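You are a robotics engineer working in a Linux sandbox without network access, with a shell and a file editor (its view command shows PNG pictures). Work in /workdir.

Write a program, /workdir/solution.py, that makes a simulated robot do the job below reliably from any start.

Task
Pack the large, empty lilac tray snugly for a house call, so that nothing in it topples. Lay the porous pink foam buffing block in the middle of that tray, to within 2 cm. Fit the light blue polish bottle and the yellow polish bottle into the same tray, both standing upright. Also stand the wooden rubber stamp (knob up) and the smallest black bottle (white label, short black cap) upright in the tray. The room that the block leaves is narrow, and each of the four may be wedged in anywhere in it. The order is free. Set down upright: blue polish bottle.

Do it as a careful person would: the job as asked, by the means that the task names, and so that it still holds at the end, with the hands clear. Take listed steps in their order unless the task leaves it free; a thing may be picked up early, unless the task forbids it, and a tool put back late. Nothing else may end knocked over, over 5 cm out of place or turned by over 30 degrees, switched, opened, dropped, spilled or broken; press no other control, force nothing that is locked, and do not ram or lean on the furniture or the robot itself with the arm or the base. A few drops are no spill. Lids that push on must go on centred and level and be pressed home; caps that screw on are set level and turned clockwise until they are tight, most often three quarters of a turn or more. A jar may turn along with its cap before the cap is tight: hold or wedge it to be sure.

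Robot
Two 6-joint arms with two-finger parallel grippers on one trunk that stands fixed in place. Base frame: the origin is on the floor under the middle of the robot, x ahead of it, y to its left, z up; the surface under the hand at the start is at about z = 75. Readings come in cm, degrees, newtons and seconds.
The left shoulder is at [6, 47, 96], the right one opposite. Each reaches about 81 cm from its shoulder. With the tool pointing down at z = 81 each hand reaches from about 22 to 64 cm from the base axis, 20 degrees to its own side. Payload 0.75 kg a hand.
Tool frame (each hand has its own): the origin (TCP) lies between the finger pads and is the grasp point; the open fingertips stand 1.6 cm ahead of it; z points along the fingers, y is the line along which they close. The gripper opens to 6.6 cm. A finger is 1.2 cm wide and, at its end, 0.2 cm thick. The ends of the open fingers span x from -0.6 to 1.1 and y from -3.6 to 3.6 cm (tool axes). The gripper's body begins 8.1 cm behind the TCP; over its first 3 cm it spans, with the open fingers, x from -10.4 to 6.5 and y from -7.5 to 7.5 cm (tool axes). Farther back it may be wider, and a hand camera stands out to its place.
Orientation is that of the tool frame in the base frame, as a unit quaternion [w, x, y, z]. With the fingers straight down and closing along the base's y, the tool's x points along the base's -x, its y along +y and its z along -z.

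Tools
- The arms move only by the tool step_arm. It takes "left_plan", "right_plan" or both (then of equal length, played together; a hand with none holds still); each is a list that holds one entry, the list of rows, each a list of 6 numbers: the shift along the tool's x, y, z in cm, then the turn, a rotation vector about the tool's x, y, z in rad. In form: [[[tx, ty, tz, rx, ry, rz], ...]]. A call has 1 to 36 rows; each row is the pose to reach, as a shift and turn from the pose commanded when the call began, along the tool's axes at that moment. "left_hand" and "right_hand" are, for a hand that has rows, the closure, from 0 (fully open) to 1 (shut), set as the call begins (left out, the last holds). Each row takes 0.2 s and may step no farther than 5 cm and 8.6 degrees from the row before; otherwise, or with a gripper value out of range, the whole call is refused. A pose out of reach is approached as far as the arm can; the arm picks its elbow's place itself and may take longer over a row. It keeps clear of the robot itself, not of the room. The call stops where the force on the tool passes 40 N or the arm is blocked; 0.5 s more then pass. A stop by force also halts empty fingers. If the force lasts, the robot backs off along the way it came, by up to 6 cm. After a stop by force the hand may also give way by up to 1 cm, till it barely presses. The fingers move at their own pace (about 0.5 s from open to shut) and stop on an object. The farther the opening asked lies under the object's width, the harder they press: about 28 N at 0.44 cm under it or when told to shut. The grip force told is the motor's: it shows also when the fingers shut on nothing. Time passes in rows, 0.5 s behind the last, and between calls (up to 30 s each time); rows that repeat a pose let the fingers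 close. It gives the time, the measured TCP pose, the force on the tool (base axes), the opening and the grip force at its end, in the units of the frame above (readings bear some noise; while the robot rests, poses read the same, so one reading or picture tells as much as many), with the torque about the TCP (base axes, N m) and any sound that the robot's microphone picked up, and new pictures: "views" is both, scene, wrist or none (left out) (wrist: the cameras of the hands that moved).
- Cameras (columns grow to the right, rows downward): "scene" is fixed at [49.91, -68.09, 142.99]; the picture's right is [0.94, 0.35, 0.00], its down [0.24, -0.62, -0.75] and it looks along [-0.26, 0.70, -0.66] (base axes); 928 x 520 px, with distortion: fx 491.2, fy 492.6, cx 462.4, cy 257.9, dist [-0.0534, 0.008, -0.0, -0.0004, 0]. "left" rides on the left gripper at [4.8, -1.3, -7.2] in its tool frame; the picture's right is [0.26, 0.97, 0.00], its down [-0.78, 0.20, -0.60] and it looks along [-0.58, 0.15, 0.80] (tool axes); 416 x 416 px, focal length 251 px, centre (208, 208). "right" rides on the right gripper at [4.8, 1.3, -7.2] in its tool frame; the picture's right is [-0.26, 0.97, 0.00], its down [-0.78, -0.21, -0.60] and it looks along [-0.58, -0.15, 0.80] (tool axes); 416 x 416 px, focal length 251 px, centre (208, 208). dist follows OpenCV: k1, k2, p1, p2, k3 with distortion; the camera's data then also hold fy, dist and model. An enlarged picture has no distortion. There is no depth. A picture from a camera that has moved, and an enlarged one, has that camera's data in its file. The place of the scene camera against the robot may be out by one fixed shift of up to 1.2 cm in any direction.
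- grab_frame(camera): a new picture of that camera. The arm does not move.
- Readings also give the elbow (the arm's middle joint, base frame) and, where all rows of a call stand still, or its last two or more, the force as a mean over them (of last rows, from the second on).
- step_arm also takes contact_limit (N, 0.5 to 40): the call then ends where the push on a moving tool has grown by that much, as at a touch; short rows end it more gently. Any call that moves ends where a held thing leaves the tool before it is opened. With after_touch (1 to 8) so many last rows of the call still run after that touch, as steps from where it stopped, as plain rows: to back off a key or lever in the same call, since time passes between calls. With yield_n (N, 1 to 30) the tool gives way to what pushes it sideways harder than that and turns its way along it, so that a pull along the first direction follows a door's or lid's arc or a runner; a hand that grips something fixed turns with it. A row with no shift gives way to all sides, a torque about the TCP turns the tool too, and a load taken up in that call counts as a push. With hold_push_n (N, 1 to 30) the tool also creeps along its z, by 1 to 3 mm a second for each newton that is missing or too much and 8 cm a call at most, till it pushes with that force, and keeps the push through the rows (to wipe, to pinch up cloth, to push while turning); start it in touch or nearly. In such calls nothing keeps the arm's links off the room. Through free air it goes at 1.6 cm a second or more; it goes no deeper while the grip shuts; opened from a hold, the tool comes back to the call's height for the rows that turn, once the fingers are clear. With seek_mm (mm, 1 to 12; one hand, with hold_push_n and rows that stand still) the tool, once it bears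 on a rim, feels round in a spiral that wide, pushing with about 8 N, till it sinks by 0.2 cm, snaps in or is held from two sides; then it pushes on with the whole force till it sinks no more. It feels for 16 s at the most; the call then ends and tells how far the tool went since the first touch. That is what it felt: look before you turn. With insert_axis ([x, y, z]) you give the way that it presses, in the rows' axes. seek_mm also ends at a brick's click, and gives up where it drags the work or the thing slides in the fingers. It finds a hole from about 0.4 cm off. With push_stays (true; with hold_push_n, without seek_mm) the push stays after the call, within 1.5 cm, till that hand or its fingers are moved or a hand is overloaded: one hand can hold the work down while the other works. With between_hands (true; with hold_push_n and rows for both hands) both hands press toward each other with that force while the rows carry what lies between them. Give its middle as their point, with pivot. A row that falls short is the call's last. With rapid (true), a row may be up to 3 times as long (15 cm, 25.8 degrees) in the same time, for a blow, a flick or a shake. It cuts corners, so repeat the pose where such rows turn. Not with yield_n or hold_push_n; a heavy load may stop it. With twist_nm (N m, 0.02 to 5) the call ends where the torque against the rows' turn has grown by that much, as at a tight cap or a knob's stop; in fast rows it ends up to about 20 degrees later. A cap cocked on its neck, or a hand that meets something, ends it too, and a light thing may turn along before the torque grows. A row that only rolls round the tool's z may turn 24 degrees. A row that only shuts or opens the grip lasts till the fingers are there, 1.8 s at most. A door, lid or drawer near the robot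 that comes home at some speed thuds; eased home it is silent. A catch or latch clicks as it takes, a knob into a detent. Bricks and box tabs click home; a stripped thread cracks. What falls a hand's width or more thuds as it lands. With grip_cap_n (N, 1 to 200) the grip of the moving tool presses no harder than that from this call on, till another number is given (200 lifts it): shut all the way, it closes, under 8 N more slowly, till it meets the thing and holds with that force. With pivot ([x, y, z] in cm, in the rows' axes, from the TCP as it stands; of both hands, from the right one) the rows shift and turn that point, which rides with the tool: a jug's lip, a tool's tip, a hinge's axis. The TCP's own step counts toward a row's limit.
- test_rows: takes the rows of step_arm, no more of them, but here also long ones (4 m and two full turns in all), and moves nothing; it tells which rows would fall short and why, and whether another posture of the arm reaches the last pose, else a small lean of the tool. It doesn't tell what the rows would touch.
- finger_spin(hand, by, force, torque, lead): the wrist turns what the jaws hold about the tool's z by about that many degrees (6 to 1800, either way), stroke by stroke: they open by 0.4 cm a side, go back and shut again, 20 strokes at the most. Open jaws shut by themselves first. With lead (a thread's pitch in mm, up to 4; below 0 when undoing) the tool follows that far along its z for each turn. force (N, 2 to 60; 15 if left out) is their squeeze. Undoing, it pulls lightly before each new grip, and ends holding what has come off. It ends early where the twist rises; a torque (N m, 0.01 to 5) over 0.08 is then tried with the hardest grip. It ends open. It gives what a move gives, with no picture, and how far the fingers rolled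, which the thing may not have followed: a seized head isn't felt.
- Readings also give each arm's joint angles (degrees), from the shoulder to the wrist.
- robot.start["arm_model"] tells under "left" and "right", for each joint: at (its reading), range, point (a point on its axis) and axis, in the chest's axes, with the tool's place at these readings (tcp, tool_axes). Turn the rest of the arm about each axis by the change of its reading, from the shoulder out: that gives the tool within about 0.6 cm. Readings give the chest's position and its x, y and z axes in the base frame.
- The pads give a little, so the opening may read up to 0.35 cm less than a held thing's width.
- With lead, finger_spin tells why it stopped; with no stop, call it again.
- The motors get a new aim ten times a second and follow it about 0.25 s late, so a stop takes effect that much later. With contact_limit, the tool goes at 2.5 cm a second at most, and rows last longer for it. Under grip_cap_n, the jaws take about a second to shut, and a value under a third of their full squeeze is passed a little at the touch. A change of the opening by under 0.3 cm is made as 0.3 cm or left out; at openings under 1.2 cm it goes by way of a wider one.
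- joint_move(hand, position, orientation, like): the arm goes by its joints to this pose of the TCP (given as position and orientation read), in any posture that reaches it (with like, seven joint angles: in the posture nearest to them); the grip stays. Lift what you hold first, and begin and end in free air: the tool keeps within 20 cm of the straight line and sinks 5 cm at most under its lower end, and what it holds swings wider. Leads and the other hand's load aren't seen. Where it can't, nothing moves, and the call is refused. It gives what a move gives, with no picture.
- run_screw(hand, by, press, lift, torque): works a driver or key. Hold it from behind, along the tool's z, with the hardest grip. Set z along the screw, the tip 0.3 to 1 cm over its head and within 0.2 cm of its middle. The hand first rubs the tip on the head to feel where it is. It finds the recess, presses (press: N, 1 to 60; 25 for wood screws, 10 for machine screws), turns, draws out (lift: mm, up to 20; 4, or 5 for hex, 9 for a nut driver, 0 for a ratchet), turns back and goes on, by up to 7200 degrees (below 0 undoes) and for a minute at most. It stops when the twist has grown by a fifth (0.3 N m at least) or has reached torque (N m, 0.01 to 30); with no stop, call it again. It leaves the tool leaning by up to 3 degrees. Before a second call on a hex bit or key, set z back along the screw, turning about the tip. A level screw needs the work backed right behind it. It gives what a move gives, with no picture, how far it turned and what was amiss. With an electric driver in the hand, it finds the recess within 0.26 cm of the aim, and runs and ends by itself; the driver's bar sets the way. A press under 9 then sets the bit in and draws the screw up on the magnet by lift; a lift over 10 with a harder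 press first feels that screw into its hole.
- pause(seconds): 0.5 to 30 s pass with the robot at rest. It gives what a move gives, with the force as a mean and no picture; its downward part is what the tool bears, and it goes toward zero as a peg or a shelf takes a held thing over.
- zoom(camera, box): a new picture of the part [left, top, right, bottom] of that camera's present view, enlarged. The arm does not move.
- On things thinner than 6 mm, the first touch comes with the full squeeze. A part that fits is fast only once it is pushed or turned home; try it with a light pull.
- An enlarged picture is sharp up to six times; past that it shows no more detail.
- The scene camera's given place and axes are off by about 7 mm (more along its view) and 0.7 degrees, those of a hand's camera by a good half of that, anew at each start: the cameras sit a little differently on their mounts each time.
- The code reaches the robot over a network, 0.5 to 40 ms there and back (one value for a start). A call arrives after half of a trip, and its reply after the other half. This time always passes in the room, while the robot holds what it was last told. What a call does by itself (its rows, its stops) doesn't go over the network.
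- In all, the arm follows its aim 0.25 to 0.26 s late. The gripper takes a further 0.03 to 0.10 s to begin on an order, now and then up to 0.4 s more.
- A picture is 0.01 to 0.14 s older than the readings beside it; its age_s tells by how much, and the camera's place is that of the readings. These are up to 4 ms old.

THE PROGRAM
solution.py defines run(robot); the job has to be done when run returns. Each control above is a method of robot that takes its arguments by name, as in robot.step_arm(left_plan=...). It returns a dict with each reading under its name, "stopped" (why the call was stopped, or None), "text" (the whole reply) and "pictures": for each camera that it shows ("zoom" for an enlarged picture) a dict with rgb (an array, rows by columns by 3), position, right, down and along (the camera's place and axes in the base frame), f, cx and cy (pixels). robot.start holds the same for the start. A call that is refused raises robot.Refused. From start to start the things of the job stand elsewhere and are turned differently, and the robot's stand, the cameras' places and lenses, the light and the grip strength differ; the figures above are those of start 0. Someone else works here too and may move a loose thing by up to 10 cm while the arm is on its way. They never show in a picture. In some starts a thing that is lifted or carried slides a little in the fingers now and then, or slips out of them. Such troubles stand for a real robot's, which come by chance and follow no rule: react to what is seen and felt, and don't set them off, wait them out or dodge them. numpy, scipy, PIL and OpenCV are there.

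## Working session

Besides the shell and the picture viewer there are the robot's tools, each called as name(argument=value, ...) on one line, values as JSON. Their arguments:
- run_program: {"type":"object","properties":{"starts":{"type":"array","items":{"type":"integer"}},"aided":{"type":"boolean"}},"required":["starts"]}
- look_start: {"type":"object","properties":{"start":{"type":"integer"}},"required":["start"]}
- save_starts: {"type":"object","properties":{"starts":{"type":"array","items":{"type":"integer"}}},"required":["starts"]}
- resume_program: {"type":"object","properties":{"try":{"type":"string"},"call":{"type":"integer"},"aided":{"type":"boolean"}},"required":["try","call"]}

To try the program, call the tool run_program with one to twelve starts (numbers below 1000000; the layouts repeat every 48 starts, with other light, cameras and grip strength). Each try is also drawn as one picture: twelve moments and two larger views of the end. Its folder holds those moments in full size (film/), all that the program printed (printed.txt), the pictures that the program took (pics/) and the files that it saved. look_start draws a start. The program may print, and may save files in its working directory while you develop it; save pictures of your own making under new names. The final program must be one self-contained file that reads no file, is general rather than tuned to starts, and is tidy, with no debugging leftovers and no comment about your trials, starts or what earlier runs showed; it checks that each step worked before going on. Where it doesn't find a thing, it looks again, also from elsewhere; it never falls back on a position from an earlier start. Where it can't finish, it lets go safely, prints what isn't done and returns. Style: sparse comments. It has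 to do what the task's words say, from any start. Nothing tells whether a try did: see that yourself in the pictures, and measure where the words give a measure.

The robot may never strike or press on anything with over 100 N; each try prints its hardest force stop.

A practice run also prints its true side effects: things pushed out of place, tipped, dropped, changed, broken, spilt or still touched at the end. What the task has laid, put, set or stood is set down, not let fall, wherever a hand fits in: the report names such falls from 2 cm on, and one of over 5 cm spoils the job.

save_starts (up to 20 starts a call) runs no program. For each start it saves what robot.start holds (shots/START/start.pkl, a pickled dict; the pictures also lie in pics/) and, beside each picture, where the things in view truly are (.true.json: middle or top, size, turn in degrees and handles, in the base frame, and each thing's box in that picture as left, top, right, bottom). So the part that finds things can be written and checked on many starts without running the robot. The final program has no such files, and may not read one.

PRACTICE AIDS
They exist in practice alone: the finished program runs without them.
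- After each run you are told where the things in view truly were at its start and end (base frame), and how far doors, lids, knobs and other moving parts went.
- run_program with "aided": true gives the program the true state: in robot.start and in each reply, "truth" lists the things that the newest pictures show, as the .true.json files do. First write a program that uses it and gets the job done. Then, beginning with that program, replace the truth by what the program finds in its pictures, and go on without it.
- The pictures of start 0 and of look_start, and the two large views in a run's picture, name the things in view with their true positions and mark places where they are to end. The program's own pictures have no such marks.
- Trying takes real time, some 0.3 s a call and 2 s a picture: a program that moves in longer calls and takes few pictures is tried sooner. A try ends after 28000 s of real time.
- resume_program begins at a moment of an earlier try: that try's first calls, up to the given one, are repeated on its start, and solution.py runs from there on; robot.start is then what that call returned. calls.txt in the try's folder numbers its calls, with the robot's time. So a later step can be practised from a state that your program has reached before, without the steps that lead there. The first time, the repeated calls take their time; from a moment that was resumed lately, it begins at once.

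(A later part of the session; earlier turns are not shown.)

```bash
cd /workdir; cat src/a_vision.py
```

```text
"""Pack the lilac tray: the block in the middle, three bottles and the stamp upright beside it.

Things are found by fitting their outlines to the pictures. Every grip and every set-down is
steered by the hand camera, which sees fingers, load and tray at once. Units: cm and rad.
"""
from contextlib import suppress
from copy import copy
from typing import NamedTuple

import cv2
import numpy as np
from numpy.linalg import inv, norm
from scipy.optimize import minimize
from scipy.spatial import ConvexHull
from scipy.spatial.transform import Rotation

TABLE = 75.0
BRINK = 18  # the front of the deck that the arms stand on
WORK_X, WORK_Y = (16, 52), (-50, 44)
FLOOR = 0.4
INNER = np.array([5.2, 4.2])
UP = np.array([0.0, 0.0, 1.0])


class Trouble(Exception):
    """A step did not work out."""


# ---------------------------------------------------------------- poses

def turn(vector):
    return cv2.Rodrigues(np.asarray(vector, float))[0]


def turn_of(R):
    return Rotation.from_matrix(R).as_rotvec()


def frame(p=(0, 0, 0), R=np.eye(3)):
    T = np.eye(4)
    T[:3, :3], T[:3, 3] = R, p
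    return T


def flat(x, y, z, yaw=0.0):
    return frame((x, y, z), turn(UP * yaw))


def apply(T, points):
    return np.asarray(points) @ T[:3, :3].T + T[:3, 3]


def about(pivot, R):
    return frame(pivot - R @ pivot, R)


def raised(T, height):
    return frame(UP * height) @ T


def yaw_of(T):
    return np.arctan2(T[1, 0], T[0, 0])


def lean_of(T):
    return np.arccos(np.clip(T[2, 2], -1, 1))


def wrap(angle, period=2 * np.pi):
    return (angle + period / 2) % period - period / 2


def righting(axis):
    """The shortest turn that points the axis up."""
    normal = np.cross(axis, UP)
    return turn(normal / (norm(normal) + 1e-12) * np.arctan2(norm(normal), axis[2]))


# ---------------------------------------------------------------- shapes

def lathe(profile):
    a = np.arange(32) * np.pi / 16
    return np.concatenate([np.c_[r * np.cos(a), r * np.sin(a), np.full(32, z)] for r, z in profile])


def slab(hx, hy, corner, levels):
    return np.array([[sx * (hx - corner + (corner - inset) * np.cos(a)),
                      sy * (hy - corner + (corner - inset) * np.sin(a)), z]
                     for inset, z in levels for sx in (1, -1) for sy in (1, -1)
                     for a in np.linspace(0, np.pi / 2, 4)])


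def box(xs, ys, zs):
    return np.array([[x, y, z] for x in xs for y in ys for z in zs], float)


class Shape:
    """Convex parts. `seen` tells how much each outline point counts as an edge.

    `light` weighs brightness against hue in an edge; None means that the edges are where pink ends.
    Above the height `rim`, a darker inside makes no edge of the first part: that is how a rim's inner edge looks.
    """

    def __init__(self, parts, seen=None, light=1.0, rim=np.inf):
        self.parts, self.seen, self.light, self.rim = parts, seen, light, rim
        self.points = np.concatenate(parts)
        self.planes = [np.unique(ConvexHull(p).equations.round(3), axis=0) for p in parts]

    def solids(self, T, margin=0.0):
        back = inv(T)
        return [planes @ back - [0, 0, 0, margin] for planes in self.planes]


def mirrored(parts, width):
    return [(np.array(p, float) + [0, width / 2, 0]) * [1, side, 1] for p in parts for side in (1, -1)]


def finger_tips(width):
    tip = np.r_[box((.75, -.24), (.01, .19), (1.6,)),
                [[1.4, .49, -3.5], [-2.02, .49, -3.5], [1.78, 2.42, -3.5], [-1.5, 2.42, -3.5]]]
    return Shape(mirrored([tip], width), seen=lambda X: X[:, 2] > -2)


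def fingers(width):
    blade = np.r_[box((.75, -.25), (0, .2), (1.6,)),
                  [[1.8, .7, -6.5], [-3.1, .7, -6.5], [2.4, 3.8, -6.5], [-2.2, 3.8, -6.5]]]
    return Shape(mirrored([blade, box((-2, 2.4), (.6, 4.8), (-5, -8))], width))


def block_face(width=2.52):
    """The block's pink top; it narrows in a grip."""
    return Shape([box((-4.5, 4.5), (-.44 * width, .44 * width), (2.49, 2.5))],
                 seen=lambda X: np.where(abs(X[:, 0]) > 4.49, 3, 1), light=None)


def side_on(shape):
    """The shape as seen from the side, where it looks a little slimmer and its ends best tell its distance."""
    low, high = shape.points[:, 2].min(), shape.points[:, 2].max()
    return Shape([part * [.975, .975, 1] for part in shape.parts],
                 seen=lambda X: np.where((X[:, 2] < low + .15) | (X[:, 2] > high - .25), 4, 1))


PALM = [box((-10.4, 6.5), (-7.5, 7.5), (-8.1, -11)), box((3, 7.6), (-3.6, 3.6), (-5.8, -10.5))]
DECK = Shape([box((-40, BRINK), (-62, 62), (78, 84))])
TRAY = Shape([slab(5.5, 4.5, .6, [(.13, 0), (0, .4), (0, 1.76), (.04, 1.8)])], light=.3, rim=1.7)
WALLS = Shape([box((5.2 * s, 5.5 * s), (-4.5, 4.5), (0, 1.8)) for s in (1, -1)]
              + [box((-5.5, 5.5), (4.2 * s, 4.5 * s), (0, 1.8)) for s in (1, -1)])
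BLOCK = Shape([slab(4.5, 1.26, .1, [(.05, 0), (0, .1), (0, 2.35), (.1, 2.44)]),
               slab(4.48, 1.15, .05, [(0, 2.48), (0, 2.5)])],
              seen=lambda X: (abs(X[:, 2] - 2.35) > .12) * np.where(abs(X[:, 0]) > 4.35, 3, 1), light=.5)
POLISH = Shape([lathe([(1.14, 0), (1.49, .25), (1.51, 2.6), (1.42, 3.1), (1.14, 3.5), (.8, 3.75)]),
                lathe([(.905, 3.82), (.775, 7.1), (.7, 7.2)])])
PRIMER = Shape([lathe([(.86, 0), (.99, .2), (.975, 3.3), (.9, 3.7), (.6, 3.95)]),
                lathe([(.79, 4.05), (.695, 6.7), (.63, 6.8)])], seen=lambda X: abs(X[:, 2] - 4) > .1)
STAMP = Shape([slab(1.14, 1.14, .25, [(.1, .36), (0, .48), (0, 1.49), (.1, 1.61)]),
               lathe([(.7, 1.61), (.54, 3.2)]),
               lathe([(.54, 3.2), (1, 4.6), (1.17, 5.2), (1.15, 5.7), (1.1, 6.1), (.81, 6.4), (.3, 6.6)])],
              seen=lambda X: abs(X[:, 2] - 3.2) > .05)


class Thing:
    """Footprint: a rectangle of these half sizes, grown by the radius. The origin is the middle of the foot.

    Colour: log red/green, log blue/green and log green of the coloured parts, each less the table's, and their spreads.
    """

    def __init__(self, name, shape, colour, spread, coloured=(0,), half=(0, 0), radius=0.0, period=None,
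                 grip=0.0, width=0.0, force=0.0):
        self.name, self.shape, self.coloured = name, shape, coloured
        self.colour, self.spread = np.float32(colour), np.float32(spread)
        self.half, self.radius, self.period = np.array(half, float), radius, period
        self.grip, self.width, self.force = grip, width, force
        self.from_above = block_face() if shape is BLOCK else shape
        self.from_side = shape if shape is BLOCK else side_on(shape)
        self.good = .7 if shape is STAMP else .85 if shape in (BLOCK, TRAY) else .78
        self.height, self.thickness = shape.points[:, 2].max(), max(radius, half[1])
        self.pose, self.attempts, self.missed_at, self.may_lie = None, 0, [], False

    @property
    def toppled(self):
        return lean_of(self.pose) > .3

    @property
    def closeup(self):
        return self.from_side if self.toppled else self.from_above


def make_things():
    polish = dict(radius=1.5, grip=5.9, width=1.8, force=18)
    return (Thing("tray", TRAY, (-.1, .38, .05), (.07, .12, .6), half=(5.5, 4.5), period=np.pi),
            Thing("buffing block", BLOCK, (.16, .37, .05), (.09, .12, .45), half=(4.5, 1.25), period=np.pi,
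                  coloured=(1,), grip=2.4, width=2.5, force=7),
            Thing("blue bottle", POLISH, (-.39, .43, .05), (.14, .16, .45), **polish),
            Thing("yellow bottle", POLISH, (-.09, -.34, .2), (.09, .14, .45), **polish),
            Thing("stamp", STAMP, (0, -.08, 0), (.07, .1, .6), coloured=(0, 2), half=(1.18, 1.18),
                  period=np.pi / 2, grip=5.2, width=2.3, force=15),
            Thing("black bottle", PRIMER, (-.08, .13, -1.3), (.15, .18, .35), coloured=(1,), radius=1.0,
                  grip=5.9, width=1.6, force=18))


# ---------------------------------------------------------------- pictures

def camera_pose(picture):
    axes = np.array([picture["right"], picture["down"], picture["along"]], float).T
    return frame(picture["position"], Rotation.from_matrix(axes).as_matrix())


class View:
    """A pinhole picture with the camera's pose."""

    def __init__(self, picture, pose=None):
        self.rgb, self.f = np.ascontiguousarray(picture["rgb"]), picture["f"]
        self.centre = np.array([picture["cx"], picture["cy"]]) - .5
        self.size = np.array(self.rgb.shape[1::-1])
        self.pose = camera_pose(picture) if pose is None else pose
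        if "dist" in picture:
            K = np.array([[self.f, 0, self.centre[0]], [0, self.f, self.centre[1]], [0, 0, 1]])
            lens = K.copy()
            lens[1, 1] = picture.get("fy", self.f)
            self.rgb = cv2.undistort(self.rgb, lens, np.array(picture["dist"], float), None, K)
        self.soft = cv2.GaussianBlur(self.rgb.astype(np.float32), (0, 0), .7)
        self.lab = cv2.cvtColor(self.soft / 255, cv2.COLOR_RGB2Lab)
        self._slopes, self._tint = {}, None

    def channels(self, light):
        if light is None:
            return self.lab[..., 1:2] / (self.lab[..., :1] + 20) * np.float32([50, 0, 0])
        return self.lab * np.float32([light, 1, 1])

    def depth(self, points):
        return np.maximum((points - self.pose[:3, 3]) @ self.pose[:3, 2], .3)

    def pixels(self, points):
        across = (points - self.pose[:3, 3]) @ self.pose[:3, :2]
        return across / self.depth(points)[..., None] * self.f + self.centre

    def contains(self, uv):
        return ((uv > 3) & (uv < self.size - 4)).all(-1)

    def rays(self, uv):
        return (uv - self.centre) / self.f @ self.pose[:3, :2].T + self.pose[:3, 2]

    def on_level(self, uv, z):
        rays = self.rays(uv)
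        return self.pose[:3, 3] + rays * (z - self.pose[2, 3]) / np.minimum(rays[..., 2:], -.05)

    def covered(self, solids):
        """The pixels that show one of the solids or lie next to one."""
        uv = np.dstack(np.meshgrid(*(np.arange(1.5, side, 4) for side in self.size)))
        mask = hidden(self.pose[:3, 3] + 150 * self.rays(uv.reshape(-1, 2)), self.pose[:3, 3], solids)
        mask = cv2.resize(mask.reshape(uv.shape[:2]).astype(np.float32), self.rgb.shape[1::-1])
        return cv2.dilate(mask, np.ones((7, 7)))

    def slopes(self, light):
        """Edge strength across each of eight directions, from 0 to 1."""
        if light not in self._slopes:
            lab = cv2.GaussianBlur(self.channels(light), (0, 0), 1.0)
            gx, gy = cv2.Sobel(lab, -1, 1, 0) / 8, cv2.Sobel(lab, -1, 0, 1) / 8
            g = np.array([norm(gx * np.cos(a) + gy * np.sin(a), axis=2) for a in np.arange(8) * np.pi / 8], np.float32)
            self._slopes[light] = g / (g + 1.5)
        return self._slopes[light]

    def tint(self):
        """Colours measured against the table's, which takes out the light and the camera's cast."""
        if self._tint is None:
            r, g, b = np.log(self.soft + 8).transpose(2, 0, 1)
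            tint = np.dstack([r - g, b - g, g])
            uv = self.pixels(grid(WORK_X, WORK_Y, .7, TABLE))
            seen = lookup(tint, uv[self.contains(uv)])
            wood = seen[(seen[:, 0] > .08) & (seen[:, 1] < -.08)]
            self._tint = tint - np.median(wood if len(wood) > 20 else tint.reshape(-1, 3), 0)
        return self._tint

    def likeness(self, colour, spread):
        return np.exp(-.5 * (((self.tint() - colour) / spread) ** 2).sum(2) / 1.5)


def grid(xs, ys, step, z):
    return box(np.arange(xs[0], xs[1] + .01, step), np.arange(ys[0], ys[1] + .01, step), (z,))


def lookup(image, uv):
    uv = np.clip(uv.round().astype(int), 0, np.array(image.shape[1::-1]) - 1)
    return image[uv[..., 1], uv[..., 0]]


def hidden(points, eye, solids):
    """Which points have one of the convex solids between them and the eye."""
    out = np.zeros(len(points), bool)
    for planes in solids:
        start, rate = points @ planes[:, :3].T + planes[:, 3], (eye - points) @ planes[:, :3].T
        t = -start / np.where(abs(rate) < 1e-9, 1e-9, rate)
        out |= np.where(rate <= -1e-9, t, 0).max(1, initial=0) < np.where(rate > -1e-9, t, 1).min(1, initial=1)
    return out


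def outline(view, shape, T, solids=(), gap=3.0):
    """The visible outline: points in the shape's frame, outward picture normals, and their parts."""
    own, found = shape.solids(T, .02), []
    for k, part in enumerate(shape.parts):
        world = apply(T, part)
        uv, z = view.pixels(world), view.depth(world)
        i = cv2.convexHull(uv.astype(np.float32), returnPoints=False)[:, 0]
        j = np.roll(i, -1)
        edge = uv[j] - uv[i]
        length = norm(edge, axis=1) + 1e-9
        ends = np.r_[0, np.cumsum(length)]
        along = np.arange(gap / 2, min(ends[-1], 5000), gap)
        m = np.searchsorted(ends, along) - 1
        a = (along - ends[m]) / length[m]
        a = a * z[i[m]] / (a * z[i[m]] + (1 - a) * z[j[m]])
        X = part[i[m]] + a[:, None] * (part[j[m]] - part[i[m]])
        rows = np.c_[X, edge[m, ::-1] / length[m, None] * [1, -1], np.full(len(m), k)]
        rows = rows.repeat(view.contains(view.pixels(apply(T, X))) * (shape.seen(X) if shape.seen else 1), axis=0)
        found.append(rows[~hidden(apply(T, rows[:, :3]), view.pose[:3, 3], [*own[:k], *own[k + 1:], *solids])])
    rows = np.concatenate(found)
    return rows[:, :3], rows[:, 3:5], rows[:, 5]


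def edges(view, uv, normals, reach, light, lit):
    """Offset and strength of the likeliest edge along each normal."""
    t = np.arange(-reach - 1.5, reach + 1.6, .5)
    lines = uv[:, None] + t[None, :, None] * normals[:, None]
    side, image = normals[:, None, ::-1] * [1, -1], view.channels(light)
    profile = sum(cv2.remap(image, (lines + k * side).astype(np.float32), None, cv2.INTER_LINEAR,
                            borderMode=cv2.BORDER_REPLICATE) for k in (-1, 0, 1)) / 3
    fall, t = profile[:, :-4] - profile[:, 4:], t[2:-2]
    fall[lit, :, 0] = np.maximum(fall[lit, :, 0], 0)
    g = np.maximum(fall[..., 0] - .7, 0) if light is None else norm(fall, axis=2)
    peak = (g[:, 1:-1] >= g[:, :-2]) & (g[:, 1:-1] > g[:, 2:])
    k = (peak * np.sqrt(g[:, 1:-1]) * np.exp(-.5 * (t[1:-1] / reach) ** 2)).argmax(1) + 1
    a, b, c = (g[np.arange(len(k)), k + d] for d in (-1, 0, 1))
    return t[k] + .25 * (a - c) / np.minimum(a - 2 * b + c, -1e-6) * peak.any(1), b * peak.any(1)


class Fit(NamedTuple):
    pose: np.ndarray
    match: float  # the share of the outline that lies on an edge
    doubt: float  # how unsure the lean still is


def refine(view, shape, T, guess, sigma, pivot, solids, reaches):
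    """Pull the outline onto the edges. Sigma: how far the guess may shift, and turn about the pivot."""
    weight, anchor = np.asarray(sigma, float) ** -2, apply(inv(guess), pivot)
    for reach in reaches:
        X, normals, part = outline(view, shape, T, solids)
        if len(X) < 10:
            return Fit(T, 0, np.inf)
        P, centre = apply(T, X), apply(T, anchor)
        uv = view.pixels(P)
        offset, strength = edges(view, uv, normals, reach, shape.light, (part == 0) & (X[:, 2] > shape.rim))
        pull = (normals @ view.pose[:3, :2].T * view.f
                - ((uv - view.centre) * normals).sum(1)[:, None] * view.pose[:3, 2]) / view.depth(P)[:, None]
        J = np.c_[pull, np.cross(P - centre, pull)]
        moved, step = np.r_[centre - pivot, turn_of(T[:3, :3] @ guess[:3, :3].T)], np.zeros(6)
        for _ in range(4):
            w = strength / (strength + 4) / (1 + ((offset - J @ step) / (.3 * reach)) ** 2) ** 2
            variance = inv(J.T @ (J * w[:, None]) + np.diag(weight))
            step = variance @ (J.T @ (w * offset) - moved * weight)
        T = frame(step[:3]) @ about(centre, turn(step[3:])) @ T
    match = np.exp(-.5 * ((offset - J @ step) / .8) ** 2) * np.clip((strength - 1) / 3, 0, 1)
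    return Fit(T, match.mean(), np.sqrt(variance[[3, 4], [3, 4]].max()))


def edge_scores(view, slopes, uv, normals, radius):
    """How well the outline lies on edges, for each shift in the picture within the radius."""
    steps = np.arange(-radius, radius + 1, max(1.5, radius / 25))
    shifts = np.stack(np.meshgrid(steps, steps), -1).reshape(-1, 1, 2)
    bins = (np.arctan2(normals[:, 1], normals[:, 0]) / np.pi * 8).round().astype(int) % 8
    at = np.clip((uv + shifts).round().astype(int), 0, view.size - 1)
    return shifts, (slopes[bins, at[..., 1], at[..., 0]] * view.contains(at)).mean(1)


def fit(view, shape, guess, sigma, solids=(), pivot=None, tries=10, enough=.85):
    """Refine from several beginnings and give the best fit.

    Most lie around the guess. Some lie nearer than the best so far, as an outline may catch on an inner edge.
    """
    sigma, pivot = np.asarray(sigma, float), guess[:3, 3] if pivot is None else pivot
    rng, best, best_score = np.random.default_rng(0), Fit(guess, 0, np.inf), -np.inf
    full = len(outline(view, shape, guess, solids)[0])
    for k in range(tries if full >= 10 else 0):
        d = rng.normal(size=6) * sigma * [.5, .5, 1, .7, .7, 1] * (k > 1)
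        T = frame(d[:3]) @ about(pivot, turn(d[3:])) @ guess
        X, normals, _ = outline(view, shape, T, solids, gap=5)
        if k % 4 == 3:
            T = frame(rng.uniform(.04, .08) * (view.pose - best.pose)[:3, 3]) @ best.pose
        elif k and len(X) > 5:
            P = apply(T, X)
            scale, slopes = view.depth(P).mean() / view.f, view.slopes(shape.light)
            shifts, scores = edge_scores(view, slopes, view.pixels(P), normals, 2.5 * sigma[0] / scale)
            T = frame(view.pose[:3, :2] @ shifts[scores.argmax(), 0] * scale) @ T
        reaches = (14, 10, 7, 5, 4, 3, 2, 2) if k % 3 == 2 or shape.light is None else (6, 5, 4, 3, 2, 2)
        T, match, doubt = refine(view, shape, T, guess, sigma, pivot, solids, reaches)
        moved = np.r_[apply(T @ inv(guess), pivot) - pivot, turn_of(T[:3, :3] @ guess[:3, :3].T)] / sigma
        score = match * min(1, len(outline(view, shape, T, solids)[0]) / (.7 * full)) - .003 * moved @ moved
        if score > best_score:
            best, best_score = Fit(T, match, doubt), score
        if best_score > enough:
            break
    return best


def colour_points(view, thing, T, solids=()):
    """For each coloured part that shows, picture points just inside and just outside it."""
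    X, normals, part = outline(view, thing.shape, T, solids, gap=4)
    uv, inset = view.pixels(apply(T, X)), normals * .45 * view.f / view.depth(T[:3, 3])
    return [((uv - inset)[part == k], (uv + inset)[part == k]) for k in thing.coloured if (part == k).sum() > 3]


def colour_match(view, thing, T, solids=()):
    """How much the outline has the thing's colour inside and, unless that is the table's too, not outside."""
    like = view.likeness(thing.colour, thing.spread)
    return max(0, min((lookup(like, inside).mean() - lookup(like, outside).mean() * (thing.shape is not STAMP)
                       for inside, outside in colour_points(view, thing, T, solids)), default=0))


def attitudes(thing, lying):
    """Ways the thing can rest on a level surface at the origin."""
    if lying:
        rest = frame(UP * thing.thickness, turn([0, np.pi / 2, 0])) @ frame(-UP * thing.height / 2)
        return [flat(0, 0, 0, a) @ rest for a in np.arange(24) * np.pi / 12]
    count = 1 if thing.period is None else 4 if thing.period < 2 else 18
    return [flat(0, 0, 0, k * (thing.period or 0) / count) for k in range(count)]


def proposals(view, thing, places, lying, clear, tile=5.0):
    """Poses near the places at which edges and colours suggest the thing, the likeliest first."""
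    like = view.likeness(thing.colour, thing.spread) * clear
    slopes = view.slopes(thing.shape.light)
    slopes = (slopes - .7 * np.roll(slopes, 4, axis=0)) * clear
    found = []
    for place in places:
        middle = place + UP * (1 if lying else thing.height / 2)
        centre, scale = view.pixels(middle), view.f / view.depth(middle)
        near = lookup(like, centre + grid((-5, 5), (-5, 5), .5, 0)[:, :2] * scale)
        if not view.contains(centre) or (near > .3).sum() < 3:
            continue
        for attitude in attitudes(thing, lying):
            T = frame(place) @ attitude
            X, normals, _ = outline(view, thing.shape, T, gap=max(2, scale / 2.5))
            points = colour_points(view, thing, T)
            if len(X) < 10 or not points:
                continue
            inside, outside = np.concatenate(points, axis=1)
            shifts, scores = edge_scores(view, slopes, view.pixels(apply(T, X)), normals, .65 * tile * scale)
            scores += .5 * lookup(like, inside[::2] + shifts).mean(1)
            scores -= .5 * lookup(like, outside[::2] + shifts).mean(1) * (thing.shape is not STAMP)
            moves = view.on_level(centre + shifts[:, 0], middle[2]) - middle
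            scores -= abs(moves).max(1) > .7 * tile
            found.append((scores.max(), frame(moves[scores.argmax()]) @ T))
    return [T for _, T in sorted(found, key=lambda option: -option[0])]


def detect(view, thing, places, lying=False, solids=(), unlikely=(), slack=.01):
    """Search the tiles around the places for the thing; gives its pose and a score."""
    clear = 1 - .5 * view.covered([planes for planes in solids if planes is not DECK.planes[0]])

    def rated(T, tries):
        T, match, _ = fit(view, thing.shape, T, [1, 1, 15 * slack, slack, slack, .25], solids, None, tries)
        shown = lookup(clear, view.pixels(apply(T, outline(view, thing.shape, T, solids)[0])))
        share = view.contains(view.pixels(apply(T, thing.shape.points))).mean() * len(shown)
        share /= max(25, len(outline(view, thing.shape, T)[0]))
        return T, (match * min(1, share / .6) * min(1, colour_match(view, thing, T, solids) / .3)
                   * shown.sum() / max(1, len(shown)) * .8 ** sum(norm(T[:2, 3] - p[:2]) < 2.2 for p in unlikely))

    def spread_out(poses, alike, count):
        chosen = []
        for T in poses:
            if len(chosen) < count and sum(norm((T - other)[:3, 3]) < 3 for other in chosen) < alike:
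                chosen.append(T)
        return chosen

    poses = spread_out(proposals(view, thing, places, lying, clear), 3, 24)
    found = sorted((rated(T, 1) for T in poses), key=lambda option: -option[1])
    if found and found[0][1] < thing.good:
        found += [rated(T, 6) for T in spread_out([T for T, _ in found], 1, 4) + spread_out(poses, 1, 3)]
    return max(found, key=lambda option: option[1], default=(None, 0.0))
```

```bash
cd /workdir; cat dev/suffix.py; cat dev/show.py; cat dev/swingtest.py; cat dev/sum.py; ls runs | tail -25
```

```text
# ================= development logging
import pickle as _pk, time as _tm, traceback as _tb
np.set_printoptions(precision=2, suppress=True, linewidth=200)
_L, _S = [], dict(call=0, truth={}, t0=_tm.time(), time=0)
_NM = {'swab tray': 'tray', 'buffing block': 'buffing block', 'sky polish bottle': 'blue bottle',
       'lemon polish bottle': 'yellow bottle', 'rubber stamp': 'stamp', 'primer bottle': 'black bottle'}


class _Robot:
    def __init__(s, r):
        s.r, s.start, s.Refused = r, r.start, r.Refused

    def __getattr__(s, name):
        def call(**k):
            o = getattr(s.r, name)(**k)
            _S['call'] += 1
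            _S['time'] = o.get('time', _S['time'])
            for t in o.get('truth') or []:
                if t['name'] in _NM and 'centre' in t:
                    _S['truth'][_NM[t['name']]] = t
            if name == 'step_arm':
                _L.append(dict(kind='step', call=_S['call'], r={a: b for a, b in o.items() if a not in ('pictures', 'text', 'truth')}))
            return o
        return call


_OUT = open('trace.txt', 'w')
def _say(*a):
    print(f"[{_S['call']:3d} {_S['time']:5.0f}s]", *a, file=_OUT, flush=True)
    if a[0] in ('END',):
        print(f"[{_S['call']:3d}]", *a)


_vi = View.__init__
def _view_init(s, picture, pose=None):
    _vi(s, picture, pose)
    s.call = _S['call']
    _L.append(dict(kind='view', call=s.call, f=s.f, centre=s.centre, pose=s.pose.copy(), truth=dict(_S['truth']),
                   png=cv2.imencode('.jpg', s.rgb[..., ::-1], [cv2.IMWRITE_JPEG_QUALITY, 97, cv2.IMWRITE_JPEG_SAMPLING_FACTOR, cv2.IMWRITE_JPEG_SAMPLING_FACTOR_444])[1]))
View.__init__ = _view_init

_fit = fit
def fit(view, shape, guess, sigma, solids=(), pivot=None, tries=10, enough=.85):
    o = _fit(view, shape, guess, sigma, solids, pivot, tries, enough); T, m, _ = o
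    import sys
    fr = sys._getframe(1)
    if fr.f_code.co_name == 'rated':
        return o
    fr = fr.f_back if fr.f_code.co_name == '<genexpr>' else fr
    th = None if fr.f_code.co_name == 'fit_filled' else fr.f_locals.get('thing')
    uv = view.pixels(apply(T, outline(view, shape, T, solids)[0]))
    _L.append(dict(kind='fit', call=view.call, by=fr.f_code.co_name.replace('attempt', 'sight'), name=th.name if th else 'whole' if shape.light == .5 else 'fingers', pose=view.pose.copy(), guess=guess, sigma=sigma,
                   solids=[s.astype(np.float32) for s in solids], pivot=pivot, T=T, match=m, uv=uv, parts=shape.parts if shape.light == .5 else None))
    d = T[:3, 3] - guess[:3, 3]
    _say('   fit', fr.f_code.co_name.replace('attempt', 'sight'), th.name if th else 'whole' if shape.light == .5 else 'fingers', f'm={m:.2f} n={len(uv)}', 'd', d, 'rot', np.degrees(turn_of(T[:3, :3] @ guess[:3, :3].T)).round(1))
    return o

_ff = Job.fit_filled
def _fit_filled(s, view, sigma, solids, pivot, tries):
    o = _ff(s, view, sigma, solids, pivot, tries); T, m, _ = o
    guess = s.tray.pose
    _L.append(dict(kind='fit', call=view.call, by='sight', name='tray', pose=view.pose.copy(), guess=guess, sigma=sigma, solids=[], pivot=pivot, T=T, match=m, uv=np.zeros((0, 2))))
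    _say('   fit sight tray', f'm={m:.2f}', 'd', (T - guess)[:3, 3], 'rot', np.degrees(turn_of(T[:3, :3] @ guess[:3, :3].T)).round(1), f'doubt {sigma[3]:.3f} {o[2]:.3f}')
    return o
Job.fit_filled = _fit_filled

_det = detect
def detect(view, thing, places, lying=False, *a, **k):
    T, s = _det(view, thing, places, lying, *a, **k)
    _say('   detect', thing.name, 'lying' if lying else '', f'{s:.2f}', None if T is None else T[:3, 3])
    if T is not None:
        _L.append(dict(kind='fit', call=view.call, by='detect', name=thing.name, T=T, match=s, uv=view.pixels(apply(T, outline(view, thing.shape, T)[0]))))
    return T, s

_mv = Arm.move
def _move(s, T, *a, **k):
    q0, aim0, lag0, sag0 = s.q, s.aim, s.friction.copy(), s.sag
    _mv(s, T, *a, **k)
    p = s.held[:3, 3] if s.load else np.zeros(3)
    e = apply(s.pose, p) - apply(T, p)
    _L.append(dict(kind='move', call=_S['call'], side=s.side, T=T, q0=q0, aim0=aim0, lag0=lag0, sag0=sag0, goal=s.solve(T), q=s.q, aim=s.aim, e=e, k=k, load=bool(s.load)))
    _say('  move', s.side[0], apply(T, p), 'miss', e, 'w', s.width)
Arm.move = _move

_tr = Trouble.__init__
def _trouble(s, *a):
    _say('TROUBLE', *a, {n[:3]: (t['centre'], t['tilt']) for n, t in _S['truth'].items()})
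    _tr(s, *a)
Trouble.__init__ = _trouble


def _rel(name):
    t = _S['truth']
    if 'tray' in t and name in t:
        c = spin(np.radians(t['tray']['yaw'])).T @ (np.array(t[name]['centre'][:2]) - t['tray']['centre'][:2])
        return np.r_[c, wrap(np.radians(t[name]['yaw'] - t['tray']['yaw']), np.pi), t[name]['tilt'], t[name]['foot_top_z'][0]]


def _wrap(name, show):
    f = getattr(Job, name, None)
    if f is None:
        return
    def g(s, *a, **k):
        o = f(s, *a, **k)
        show(s, o, *a)
        return o
    setattr(Job, name, g)


def _show_plan(s, o, thing, here, *a):
    arm, grasp, same, there, spot = o[:5]
    _say('PLAN', thing.name, arm.side, 'at', thing.pose[:3, 3], 'tilt', round(np.degrees(np.pi - lean_of(grasp))), 'reach/roll', None if here is None else np.array(arm.bearing(here @ same @ grasp))[[0, 2]],
         'spot', None if spot is None else spot[:3, 3], 'there', np.array(arm.bearing((s.in_tray(s.slots[thing]) if spot is None else spot) @ there @ grasp))[[0, 2]])


def _show_bring(s, o, *a):
    _say('DONE', 'skew', [np.degrees(turn_of(a.skew)).round(1) for a in s.arms], 'shift', np.array([a.shift[2] for a in s.arms]), f"real {_tm.time() - _S['t0']:.0f}s")
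    for t, p in s.packed.items():
        _say('   packed', t.name, p, 'slot', s.slots[t], 'true', _rel(t.name))


def _show_re(s, o):
    free = {t: p for t, p in s.slots.items() if t not in s.packed}
    if free:
        _say('   room', round(gaps(free, s.packed).min(), 2))


import os as _os
_N = int(_os.getcwd().split('start')[-1]) if 'start' in _os.getcwd() and _os.getcwd().split('start')[-1].isdigit() else 0
_pick = Job.pick
def _faulty(s, thing):
    _pick(s, thing)
    mode, which = _N // 100000, _N // 10000 % 10
    if mode and thing is s.items[which] and not _S.get('faulted'):
        _S['faulted'] = True
        arm, rng = next(a for a in s.arms if a.load), np.random.default_rng(_N)
        if mode == 1:
            for _ in range(30):
                a = rng.uniform(0, 6.28)
                T = raised(about(arm.pose[:3, 3], turn(np.array([np.cos(a), np.sin(a), 0]) * (.9 if which in (1, 2) else .6))) @ arm.pose, 0)
                T = raised(T, TABLE + 1.3 - (T @ arm.held)[2, 3] + .8 * (which in (1, 2)))
                if arm.solve(T) is not None and lean_of(T) > 1.9 and arm.strain(T) < 9:
                    break
            arm.move(T)
        elif mode in (2, 3):
            u = 1 if mode == 3 else rng.uniform(.2, .6)
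            for _ in range(9):
                T = frame((s.in_tray(s.slots[thing]) - thing.pose)[:3, 3] * [u, u, 0]) @ arm.pose
                u *= .8
                if arm.strain(T) < 9 and arm.solve(T) is not None:
                    break
            arm.move(T)
        arm.jaws(4.5)
        arm.move(raised(arm.pose, 3))
        arm.jaws(0)
        raise Trouble('injected')
Job.pick = _faulty
_wrap('plan', _show_plan); _wrap('deliver', _show_bring); _wrap('rearrange', _show_re)
_run = run
def run(robot):
    try:
        _run(_Robot(robot))
    except Exception:
        print('CRASH', _tb.format_exc())
    _say('END', f"real {_tm.time() - _S['t0']:.0f}s")
    _pk.dump(_L, open('log.pkl', 'wb'))
import pickle,sys,cv2,numpy as np
sys.path.insert(0,'dev');from mont import mont
L=pickle.load(open('runs/'+sys.argv[1]+'/log.pkl','rb'));a,b=int(sys.argv[2]),int(sys.argv[3]);size=int(sys.argv[4]) if len(sys.argv)>4 else 416
ims=[];lab=[]
for l in L:
    if l['kind']=='view' and a<=l['call']<=b:
        im=cv2.imdecode(l['png'],1)[...,::-1].copy();t=str(l['call'])
        for f in L:
            if f['kind']=='fit' and f['call']==l['call']:
                for u in f['uv']:cv2.circle(im,(int(u[0]*8),int(u[1]*8)),5,(0,255,0) if f['match']>.5 else (255,0,0),-1,cv2.LINE_AA,3)
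                t+=f" {f['name'][:3]}{f['match']:.2f}"
        ims.append(im);lab.append(t)
ims,lab=ims[:12],lab[:12]
mont(ims,cols=min(len(ims),1260//size),size=size,labels=lab)
import pickle,sys,cv2,time,numpy as np
exec(''.join(open(f'src/{n}.py').read() for n in('a_vision','b_arm','c_job')))
np.set_printoptions(precision=2,suppress=True,linewidth=200)
class R:start=pickle.load(open('shots/24/start.pkl','rb'))
L=pickle.load(open('runs/018_start24/log.pkl','rb'));job=Job(R);arm=job.arms[0];th=job.items[4]
for c in(186,188,190):
    l=next(l for l in L if l['kind']=='view' and l['call']==c);f=next(f for f in L if f['kind']=='fit' and f['call']==c)
    arm.read([s for s in L if s['kind']=='step' and s['call']<c][-1]['r']);arm.mount,arm.held,arm.load=f['pose'],f['guess'],th;arm.correct(l['pose']@inv(arm.mount))
    view=View(dict(rgb=cv2.imdecode(l['png'],1)[...,::-1].copy(),f=l['f'],cx=l['centre'][0]+.5,cy=l['centre'][1]+.5),l['pose']);t=time.time()
    print(c,job.sight_load(arm,view),np.degrees(lean_of(th.pose)),apply(th.pose,UP*2.45),l['truth'][th.name]['centre'],l['truth'][th.name]['tilt'],time.time()-t)
import pickle,sys,glob,re,numpy as np
np.set_printoptions(precision=2,suppress=True,linewidth=220)
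M={}
for d in sorted(glob.glob('runs/'+sys.argv[1]+'*')):
    L=pickle.load(open(d+'/log.pkl','rb'));t=open(d+'/trace.txt').read()
    best={}
    for l in L:
        if l['kind']=='fit' and l['by']!='detect':k=(l['by'],l['name'],l['call']);best[k]=max(best.get(k,0),l['match'])
    for k,m in best.items():M.setdefault(k[:2],[]).append(m)
    low=[f"{k[1][:3]}{'' if k[0]=='sight' else k[0][6]}@{k[2]}:{m:.2f}" for k,m in best.items() if m<.6]
    room=min(map(float,re.findall(r'room (-?[\d.]+)',t)),default=9)
    F=max(np.linalg.norm(l['r'][s+'_contact_force']) for l in L if l['kind']=='step' for s in('left','right'))
    T=[l['truth'] for l in L if l['kind']=='view' and 'tray' in l['truth']]
    mv=np.linalg.norm(np.subtract(T[-1]['tray']['centre'][:2],T[0]['tray']['centre'][:2])) if T else -1
    print(d[5:],f'room {room} F {F:.0f} traymove {mv:.1f}',' '.join(low[:10]))
if len(sys.argv)>2:
    for k,v in sorted(M.items()):print(k,len(v),np.percentile(v,[0,5,25,50]))
022_start65
022_start73
022_start76
023_start11916
023_start18119
023_start22011
023_start26217
023_start32883
023_start34850
023_start36011
023_start6408
023_start65238
023_start83537
023_start84439
023_start86765
024_start110027
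024_start11916
024_start120020
024_start130009
024_start130035
024_start140026
024_start140028
024_start22011
024_start430039
024_start440021
```

```bash
cd /workdir; grep -n -E "TROUBLE|PLAN|DONE" runs/024_start140026/trace.txt | cut -c1-200 | head -20; sed -n '/PLAN blue/,+75p' runs/024_start140026/trace.txt | cut -c1-170 | head -110
```

```text
19:[ 16    51s] PLAN buffing block right at [35.58 -7.62 75.  ] tilt 32 reach/roll [56.1   2.36] spot [26.5 -2.  75. ] there [40.38  0.57]
33:[ 31    80s] PLAN buffing block right at [35.48 -7.54 84.3 ] tilt 31 reach/roll None spot [32.5 -2.  75. ] there [48.14 -1.22]
50:[ 50   108s] DONE skew [array([-2.2,  2.6, -0. ]), array([-2.4, -3.9, -0.1])] shift [0.12 0.41] real 227s
52:[ 50   108s] PLAN buffing block left at [32.43 -2.41 75.  ] tilt 22 reach/roll [53.11  1.22] spot None there [43.29  0.62]
64:[ 63   132s] PLAN buffing block left at [32.31 -1.25 84.44] tilt 22 reach/roll None spot None there [43.34  0.62]
114:[ 92   162s] DONE skew [array([-1. ,  3.1,  0. ]), array([-2.4, -3.9, -0.1])] shift [-0.12  0.41] real 293s
117:[ 92   162s] PLAN blue bottle left at [35.16 22.94 75.  ] tilt 0 reach/roll [38.33 -0.09] spot None there [47.7 -0.1]
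137:[104   178s] PLAN blue bottle left at [35.24 22.98 84.49] tilt 1 reach/roll None spot None there [47.   -0.38]
164:[108   187s] TROUBLE the blue bottle is not to be made out in the fingers {'buf': ([36.9, 8.4, 76.6], 0), 'bla': ([27.0, 32.0, 77.4], 0), 'sta': ([22.1, -29.6, 78.3], 0), 'blu': ([36.2, 12.5, 84.0
179:[112   193s] PLAN blue bottle left at [36.24 10.56 86.45] tilt 9 reach/roll None spot None there [49.9  -0.36]
218:[120   209s] TROUBLE the tray is not where it was {'buf': ([36.6, 12.4, 76.6], 0), 'bla': ([27.0, 32.0, 77.4], 0), 'sta': ([22.1, -29.6, 78.3], 0), 'blu': ([34.9, 15.2, 78.0], 49), 'yel': ([35.0, 
240:[130   233s] PLAN blue bottle left at [37.6  12.96 88.8 ] tilt 15 reach/roll None spot None there [48.24 -0.66]
285:[142   255s] TROUBLE the blue bottle has met something on its way down {'buf': ([36.5, 12.6, 76.6], 0), 'bla': ([27.0, 32.0, 77.4], 0), 'sta': ([22.1, -29.6, 78.3], 0), 'blu': ([35.4, 21.1, 77.2],
294:[147   261s] PLAN blue bottle left at [36.62 14.77 89.66] tilt 16 reach/roll None spot None there [40.3  1.8]
307:[149   269s] TROUBLE the tray is not where it was {'buf': ([36.6, 12.6, 76.6], 0), 'bla': ([27.0, 32.0, 77.4], 0), 'sta': ([22.1, -29.6, 78.3], 0), 'blu': ([34.8, 11.8, 84.6], 81), 'yel': ([35.0, 
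315:[153   289s] PLAN blue bottle left at [35.72 15.01 89.44] tilt 16 reach/roll None spot None there [47.24 -0.69]
353:[163   304s] TROUBLE the blue bottle has met something on its way down {'buf': ([36.7, 12.5, 76.6], 0), 'bla': ([27.0, 32.0, 77.4], 0), 'sta': ([22.1, -29.6, 78.3], 0), 'blu': ([35.3, 21.0, 77.3],
362:[168   311s] PLAN blue bottle left at [36.11 14.5  89.72] tilt 15 reach/roll None spot None there [41.6   1.53]
474:[196   362s] TROUBLE the tray is not where it was {'buf': ([35.8, 10.9, 76.4], 4), 'bla': ([27.0, 32.0, 77.4], 0), 'sta': ([22.1, -29.6, 78.3], 0), 'blu': ([32.9, 11.5, 79.1], 125), 'yel': ([35.0,
564:[261   657s] TROUBLE the tray is not to be seen from above {'buf': ([35.8, 10.8, 76.6], 0), 'bla': ([27.0, 32.0, 77.4], 0), 'sta': ([22.1, -29.6, 78.3], 0), 'blu': ([22.7, 12.7, 96.5], 114), 'yel'
[ 92   162s] PLAN blue bottle left at [35.16 22.94 75.  ] tilt 0 reach/roll [38.33 -0.09] spot None there [47.7 -0.1]
[ 93   166s]   move l [33.54 24.57 87.5 ] miss [-0.04 -0.25  0.23] w 6.6
[ 94   166s]    fit sight blue bottle m=0.86 n=86 d [-0.26  0.29 -0.21] rot [ 1.1  0.9 -0. ]
[ 96   170s]   move l [35.24 22.85 87.5 ] miss [-0.05  0.12 -0.4 ] w 3.94
[ 97   171s]   move l [35.24 22.85 84.8 ] miss [-0.01 -0.01  0.02] w 3.94
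[ 98   171s]    fit sight blue bottle m=0.90 n=105 d [0.09 0.06 0.06] rot [ 0.   0.3 -0. ]
[ 99   173s]   move l [35.38 22.91 80.9 ] miss [-0.07  0.02 -0.05] w 3.94
[100   173s]    fit sight blue bottle m=0.91 n=150 d [-0.08 -0.08  0.01] rot [0.  0.3 0. ]
[102   176s]    fit sight_load blue bottle m=0.81 n=126 d [-0.13 -0.03 -0.22] rot [ 0.5 -0.4 -0. ]
[103   178s]   move l [35.17 22.99 84.5 ] miss [-0.03  0.01 -0.03] w 1.72
[104   178s]    fit sight_load blue bottle m=0.46 n=119 d [-0.09  0.05 -0.02] rot [-1.3  1.2  0. ]
[104   178s]    fit sight_load blue bottle m=0.47 n=121 d [-0.08  0.06 -0.03] rot [-1.5  1.3  0. ]
[104   178s]    fit sight_load blue bottle m=0.40 n=110 d [-0.79 -0.33 -0.91] rot [0.  0.1 0. ]
[104   178s]    fit sight_load blue bottle m=0.39 n=92 d [-0.7  -0.34 -0.66] rot [-0.  -0.3 -0. ]
[104   178s]    fit sight_load blue bottle m=0.42 n=78 d [-0.78 -0.22 -0.36] rot [-0.2 -4.4 -0. ]
[104   178s]    fit sight_load blue bottle m=0.35 n=77 d [-0.73 -0.25 -0.34] rot [-0.1 -4.2 -0. ]
[104   178s]    fit sight_load blue bottle m=0.37 n=125 d [-1.41 -0.28 -0.96] rot [-1.  -8.8  0. ]
[104   178s]    fit sight_load blue bottle m=0.19 n=204 d [-0.03 -0.01  0.1 ] rot [ 0.5  0.3 -0.1]
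[104   178s]    fit sight_load blue bottle m=0.19 n=199 d [ 0.05 -0.02 -0.12] rot [ 0.5  0.2 -0.1]
[104   178s]    fit sight_load blue bottle m=0.16 n=202 d [-0.05  0.02 -0.01] rot [ 0.  -0.2 -0. ]
[104   178s] PLAN blue bottle left at [35.24 22.98 84.49] tilt 1 reach/roll None spot None there [47.   -0.38]
[105   183s]   move l [34.84 11.28 84.9 ] miss [ 0.02  0.17 -0.14] w 1.72
[106   183s]    fit sight_load blue bottle m=0.42 n=121 d [ 0.03  0.   -0.1 ] rot [-0.   0.5 -0. ]
[106   183s]    fit sight_load blue bottle m=0.46 n=113 d [-0.86  0.11 -0.9 ] rot [-1.2 -7.5 -0. ]
[106   183s]    fit sight_load blue bottle m=0.37 n=129 d [-0.74 -0.16 -1.1 ] rot [ 0.1 -5.8  0.2]
[106   183s]    fit sight_load blue bottle m=0.39 n=129 d [-0.48 -0.26 -2.59] rot [ 0.4 -6.9  0.2]
[106   183s]    fit sight_load blue bottle m=0.35 n=73 d [-0.03 -0.18  0.21] rot [-0.1  1.5  0. ]
[106   183s]    fit sight_load blue bottle m=0.31 n=88 d [ 0.6   0.02 -0.01] rot [-1.6  5.1 -0. ]
[106   183s]    fit sight_load blue bottle m=0.40 n=131 d [-1.03 -0.47 -1.35] rot [ 0.7 -7.6 -0. ]
[106   183s]    fit sight_load blue bottle m=0.38 n=167 d [-1.09 -0.45 -1.16] rot [ 1.1 -7.9 -0.1]
[106   183s]    fit sight_load blue bottle m=0.23 n=180 d [-0.45 -0.25 -0.51] rot [ 0.1  0.8 -0. ]
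[106   183s]    fit sight_load blue bottle m=0.27 n=195 d [-0.84 -0.16 -0.15] rot [-0.5 -8.9  0.2]
[106   183s]    fit fit_filled whole m=0.85 n=146 d [ 0.43  0.47 -0.08] rot [-0.  -0.6  0.6]
[106   183s]    fit sight tray m=0.99 d [ 0.42  0.48 -0.05] rot [-0.  -0.6  0.6] doubt 0.013 0.010
[106   183s]    fit sight_packed buffing block m=0.68 n=52 d [-0.01  0.01 -0.  ] rot [-0.  -0.  -0.3]
[106   183s]    room 0.3
[107   187s]   move l [37.06 11.77 84.5 ] miss [-0.02 -0.06  0.01] w 1.72
[108   187s]    fit sight_load blue bottle m=0.45 n=113 d [-0.01  0.03  0.02] rot [-0.2  0.1 -0. ]
[108   187s]    fit sight_load blue bottle m=0.49 n=124 d [ 0.33 -0.15 -1.12] rot [-0.6 -1.3 -0. ]
[108   187s]    fit sight_load blue bottle m=0.38 n=160 d [-0.29 -0.08 -0.16] rot [0.2 1.1 0.3]
[108   187s]    fit sight_load blue bottle m=0.40 n=134 d [-1.22 -0.25 -1.45] rot [ 1.1 -9.   0.7]
[108   187s]    fit sight_load blue bottle m=0.39 n=87 d [-0.4  -0.26 -0.56] rot [-0.7  2.8 -0.1]
[108   187s]    fit sight_load blue bottle m=0.37 n=93 d [-0.71 -0.18 -1.17] rot [-0.4 -4.5 -0. ]
[108   187s]    fit sight_load blue bottle m=0.40 n=139 d [-0.07 -0.05  0.07] rot [0.3 2.6 0. ]
[108   187s]    fit sight_load blue bottle m=0.37 n=163 d [-0.99  0.02 -1.04] rot [-1.4 -2.6  0.1]
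[108   187s]    fit sight_load blue bottle m=0.20 n=165 d [-0.29 -0.24 -0.07] rot [ 0.4 -0.8 -0.1]
[108   187s]    fit sight_load blue bottle m=0.22 n=182 d [ 0.1  -0.34 -0.61] rot [ 0.6  1.6 -0.2]
[108   187s] TROUBLE the blue bottle is not to be made out in the fingers {'buf': ([36.9, 8.4, 76.6], 0), 'bla': ([27.0, 32.0, 77.4], 0), 'sta': ([22.1, -29.6, 78.3], 0),
[110   193s]   move l [36.36 10.41 85.79] miss [ 0.15  0.02 -0.13] w 1.72
[111   193s]    fit fit_filled whole m=0.90 n=178 d [ 0.07  0.01 -0.03] rot [-0.4 -0.6  0.1]
[111   193s]    fit sight tray m=0.99 d [ 0.06  0.02 -0.  ] rot [-0.4 -0.6  0.1] doubt 0.020 0.010
[111   193s]    fit sight_packed buffing block m=0.81 n=76 d [ 0.01  0.03 -0.  ] rot [ 0.  -0.   0.5]
[112   193s]    fit sight_load blue bottle m=0.46 n=112 d [-0.01 -0.    0.  ] rot [-0.  -0.2  0. ]
[112   193s]    fit sight_load blue bottle m=0.52 n=117 d [ 0.22 -0.11 -0.77] rot [-0.8 -2.1  0. ]
[112   193s]    fit sight_load blue bottle m=0.36 n=165 d [-0.4  -0.09 -0.38] rot [-0.  -3.1  0.3]
[112   193s]    fit sight_load blue bottle m=0.38 n=137 d [ 0.79 -0.03  0.28] rot [0.1 1.8 0. ]
[112   193s]    fit sight_load blue bottle m=0.52 n=100 d [-1.23 -0.22 -1.56] rot [-0.7 -6.  -0.1]
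[112   193s]    fit sight_load blue bottle m=0.42 n=93 d [ 0.36 -0.24 -0.82] rot [-0.5  3.7 -0. ]
[112   193s]    fit sight_load blue bottle m=0.38 n=142 d [-0.14 -0.04  0.14] rot [ 0.6 -0.9 -0. ]
[112   193s]    fit sight_load blue bottle m=0.31 n=165 d [ 0.49 -0.35 -0.28] rot [0.2 1.  0. ]
[112   193s]    fit sight_load blue bottle m=0.34 n=170 d [-0.25 -0.3  -0.2 ] rot [ 0.6 -0.4 -0.1]
[112   193s]    fit sight_load blue bottle m=0.27 n=183 d [-0.04 -0.35 -0.66] rot [ 0.2  1.1 -0.1]
[112   193s] PLAN blue bottle left at [36.24 10.56 86.45] tilt 9 reach/roll None spot None there [49.9  -0.36]
[113   197s]   move l [36.96  9.9  84.9 ] miss [-0.02  0.01  0.1 ] w 1.72
[114   197s]    fit sight_load blue bottle m=0.48 n=119 d [ 0.07 -0.02 -0.19] rot [-0.   0.3  0. ]
[114   197s]    fit sight_load blue bottle m=0.52 n=124 d [-0.58  0.19 -0.95] rot [-2.3 -6.  -0.1]
[114   197s]    fit sight_load blue bottle m=0.32 n=158 d [ 0.49 -0.2   0.04] rot [-0.1  0.9 -0.2]
[114   197s]    fit sight_load blue bottle m=0.27 n=138 d [ 0.35 -0.17  0.31] rot [-0.3 -0.1 -0.1]
[114   197s]    fit sight_load blue bottle m=0.34 n=105 d [-0.64 -0.29 -1.09] rot [-0.8  2.1 -0.1]
[114   197s]    fit sight_load blue bottle m=0.40 n=84 d [-0.36 -0.12 -0.43] rot [-0.9  0.5 -0.1]
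[114   197s]    fit sight_load blue bottle m=0.37 n=154 d [-0.15  0.   -0.65] rot [-0.7 -7.3  0. ]
[114   197s]    fit sight_load blue bottle m=0.36 n=193 d [-0.03  0.2  -0.67] rot [ 0.6  0.8 -0. ]
[114   197s]    fit sight_load blue bottle m=0.32 n=195 d [-0.48  0.21 -0.43] rot [ 1.  -2.2 -0.2]
[114   197s]    fit sight_load blue bottle m=0.29 n=195 d [-0.87  0.28 -0.67] rot [ 0.7 -5.3 -0.3]
[114   197s]    fit fit_filled whole m=0.86 n=179 d [0.07 0.02 0.01] rot [0.1 0.1 0.2]
[114   197s]    fit sight tray m=0.99 d [0.07 0.02 0.04] rot [0.1 0.1 0.2] doubt 0.018 0.010
[130   233s] PLAN blue bottle left at [37.6  12.96 88.8 ] tilt 15 reach/roll None spot None there [48.24 -0.66]
[131   239s]   move l [35.88 10.73 84.9 ] miss [-0.05  0.    0.06] w 1.72
[132   239s]    fit sight_load blue bottle m=0.70 n=165 d [-0.19  0.08 -0.03] rot [-0.3 -0.5 -0. ]
[132   239s]    fit sight_load blue bottle m=0.69 n=166 d [-0.22  0.09  0.03] rot [-0.4 -0.8 -0.1]
[132   239s]    fit fit_filled whole m=0.76 n=206 d [ 0.36 -0.08 -0.48] rot [-5.7  3.4 -0.2]
[132   239s]    fit sight tray m=0.82 d [ 0.35 -0.07 -0.46] rot [-5.7  3.4 -0.2] doubt 0.060 0.008
[132   239s]    fit fit_filled whole m=0.77 n=206 d [ 0.36 -0.08 -0.47] rot [-5.7  3.5 -0.2]
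[132   239s]    fit sight tray m=0.83 d [ 0.35 -0.07 -0.46] rot [-5.7  3.5 -0.2] doubt 0.078 0.008
[132   239s]    fit sight_packed buffing block m=0.63 n=106 d [ 0.09 -0.17  0.  ] rot [ 0.  -0.  -0.2]
[132   239s]    room 0.15
[133   245s]   move l [36.92 15.78 84.5 ] miss [ 0.   -0.1  -0.07] w 1.72
[134   245s]    fit sight_load blue bottle m=0.74 n=166 d [-0.02  0.   -0.03] rot [-0.1 -0.2 -0. ]
[134   245s]    fit fit_filled whole m=0.77 n=86 d [-0.4   0.24 -0.07] rot [ 0.4  1.9 -0.4]
[134   245s]    fit sight tray m=0.78 d [-0.4   0.25 -0.06] rot [ 0.4  1.9 -0.5] doubt 0.060 0.022
[134   245s]    fit fit_filled whole m=0.79 n=86 d [-0.4   0.23 -0.02] rot [-0.8  0.9 -0.4]
[134   245s]    fit sight tray m=0.79 d [-0.4   0.24 -0.  ] rot [-0.8  0.9 -0.4] doubt 0.078 0.054
[134   245s]    room 0.15
[135   248s]   move l [36.87 15.94 79.9 ] miss [ 0.05  0.04 -0.05] w 1.72
[136   248s]    fit sight_load blue bottle m=0.72 n=167 d [-0.    0.01  0.03] rot [-0.1  0.  -0. ]
[136   248s]    fit fit_filled whole m=0.82 n=106 d [-0.19  0.1  -0.03] rot [-0.4  0.9 -0.5]
[136   248s]    fit sight tray m=0.82 d [-0.19  0.1  -0.02] rot [-0.4  0.9 -0.5] doubt 0.060 0.031
[136   248s]    fit fit_filled whole m=0.83 n=106 d [-0.2   0.1  -0.02] rot [-0.8 -0.6 -0.4]
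[136   248s]    fit sight tray m=0.83 d [-0.2   0.1  -0.01] rot [-0.8 -0.6 -0.4] doubt 0.078 0.056
[136   248s]    room 0.15
[137   250s]   move l [36.8  16.07 78.4 ] miss [ 0.03 -0.33  0.5 ] w 1.73
[138   250s]    fit sight_load blue bottle m=0.71 n=167 d [-0.   -0.01 -0.06] rot [ 0.  -0.1  0. ]
[138   250s]    fit sight_load blue bottle m=0.71 n=167 d [ 0.01 -0.01 -0.06] rot [ 0.  -0.1 -0. ]
[138   250s]    fit fit_filled whole m=0.83 n=119 d [-0.03  0.03 -0.  ] rot [-0.3 -0.2  0.1]
[138   250s]    fit sight tray m=0.83 d [-0.03  0.03  0.01] rot [-0.3 -0.2  0.1] doubt 0.060 0.032
[138   250s]    fit fit_filled whole m=0.84 n=119 d [-0.04  0.03 -0.  ] rot [-0.4 -1.   0.1]
[138   250s]    fit sight tray m=0.84 d [-0.04  0.03  0.01] rot [-0.4 -1.   0.1] doubt 0.078 0.052
[138   250s]    room 0.15
[139   253s]   move l [36.75 16.12 78.4 ] miss [-0.05 -0.08  0.13] w 1.73
[140   253s]    fit sight_load blue bottle m=0.73 n=165 d [-0.01 -0.   -0.07] rot [-0.  -0.2  0. ]
```

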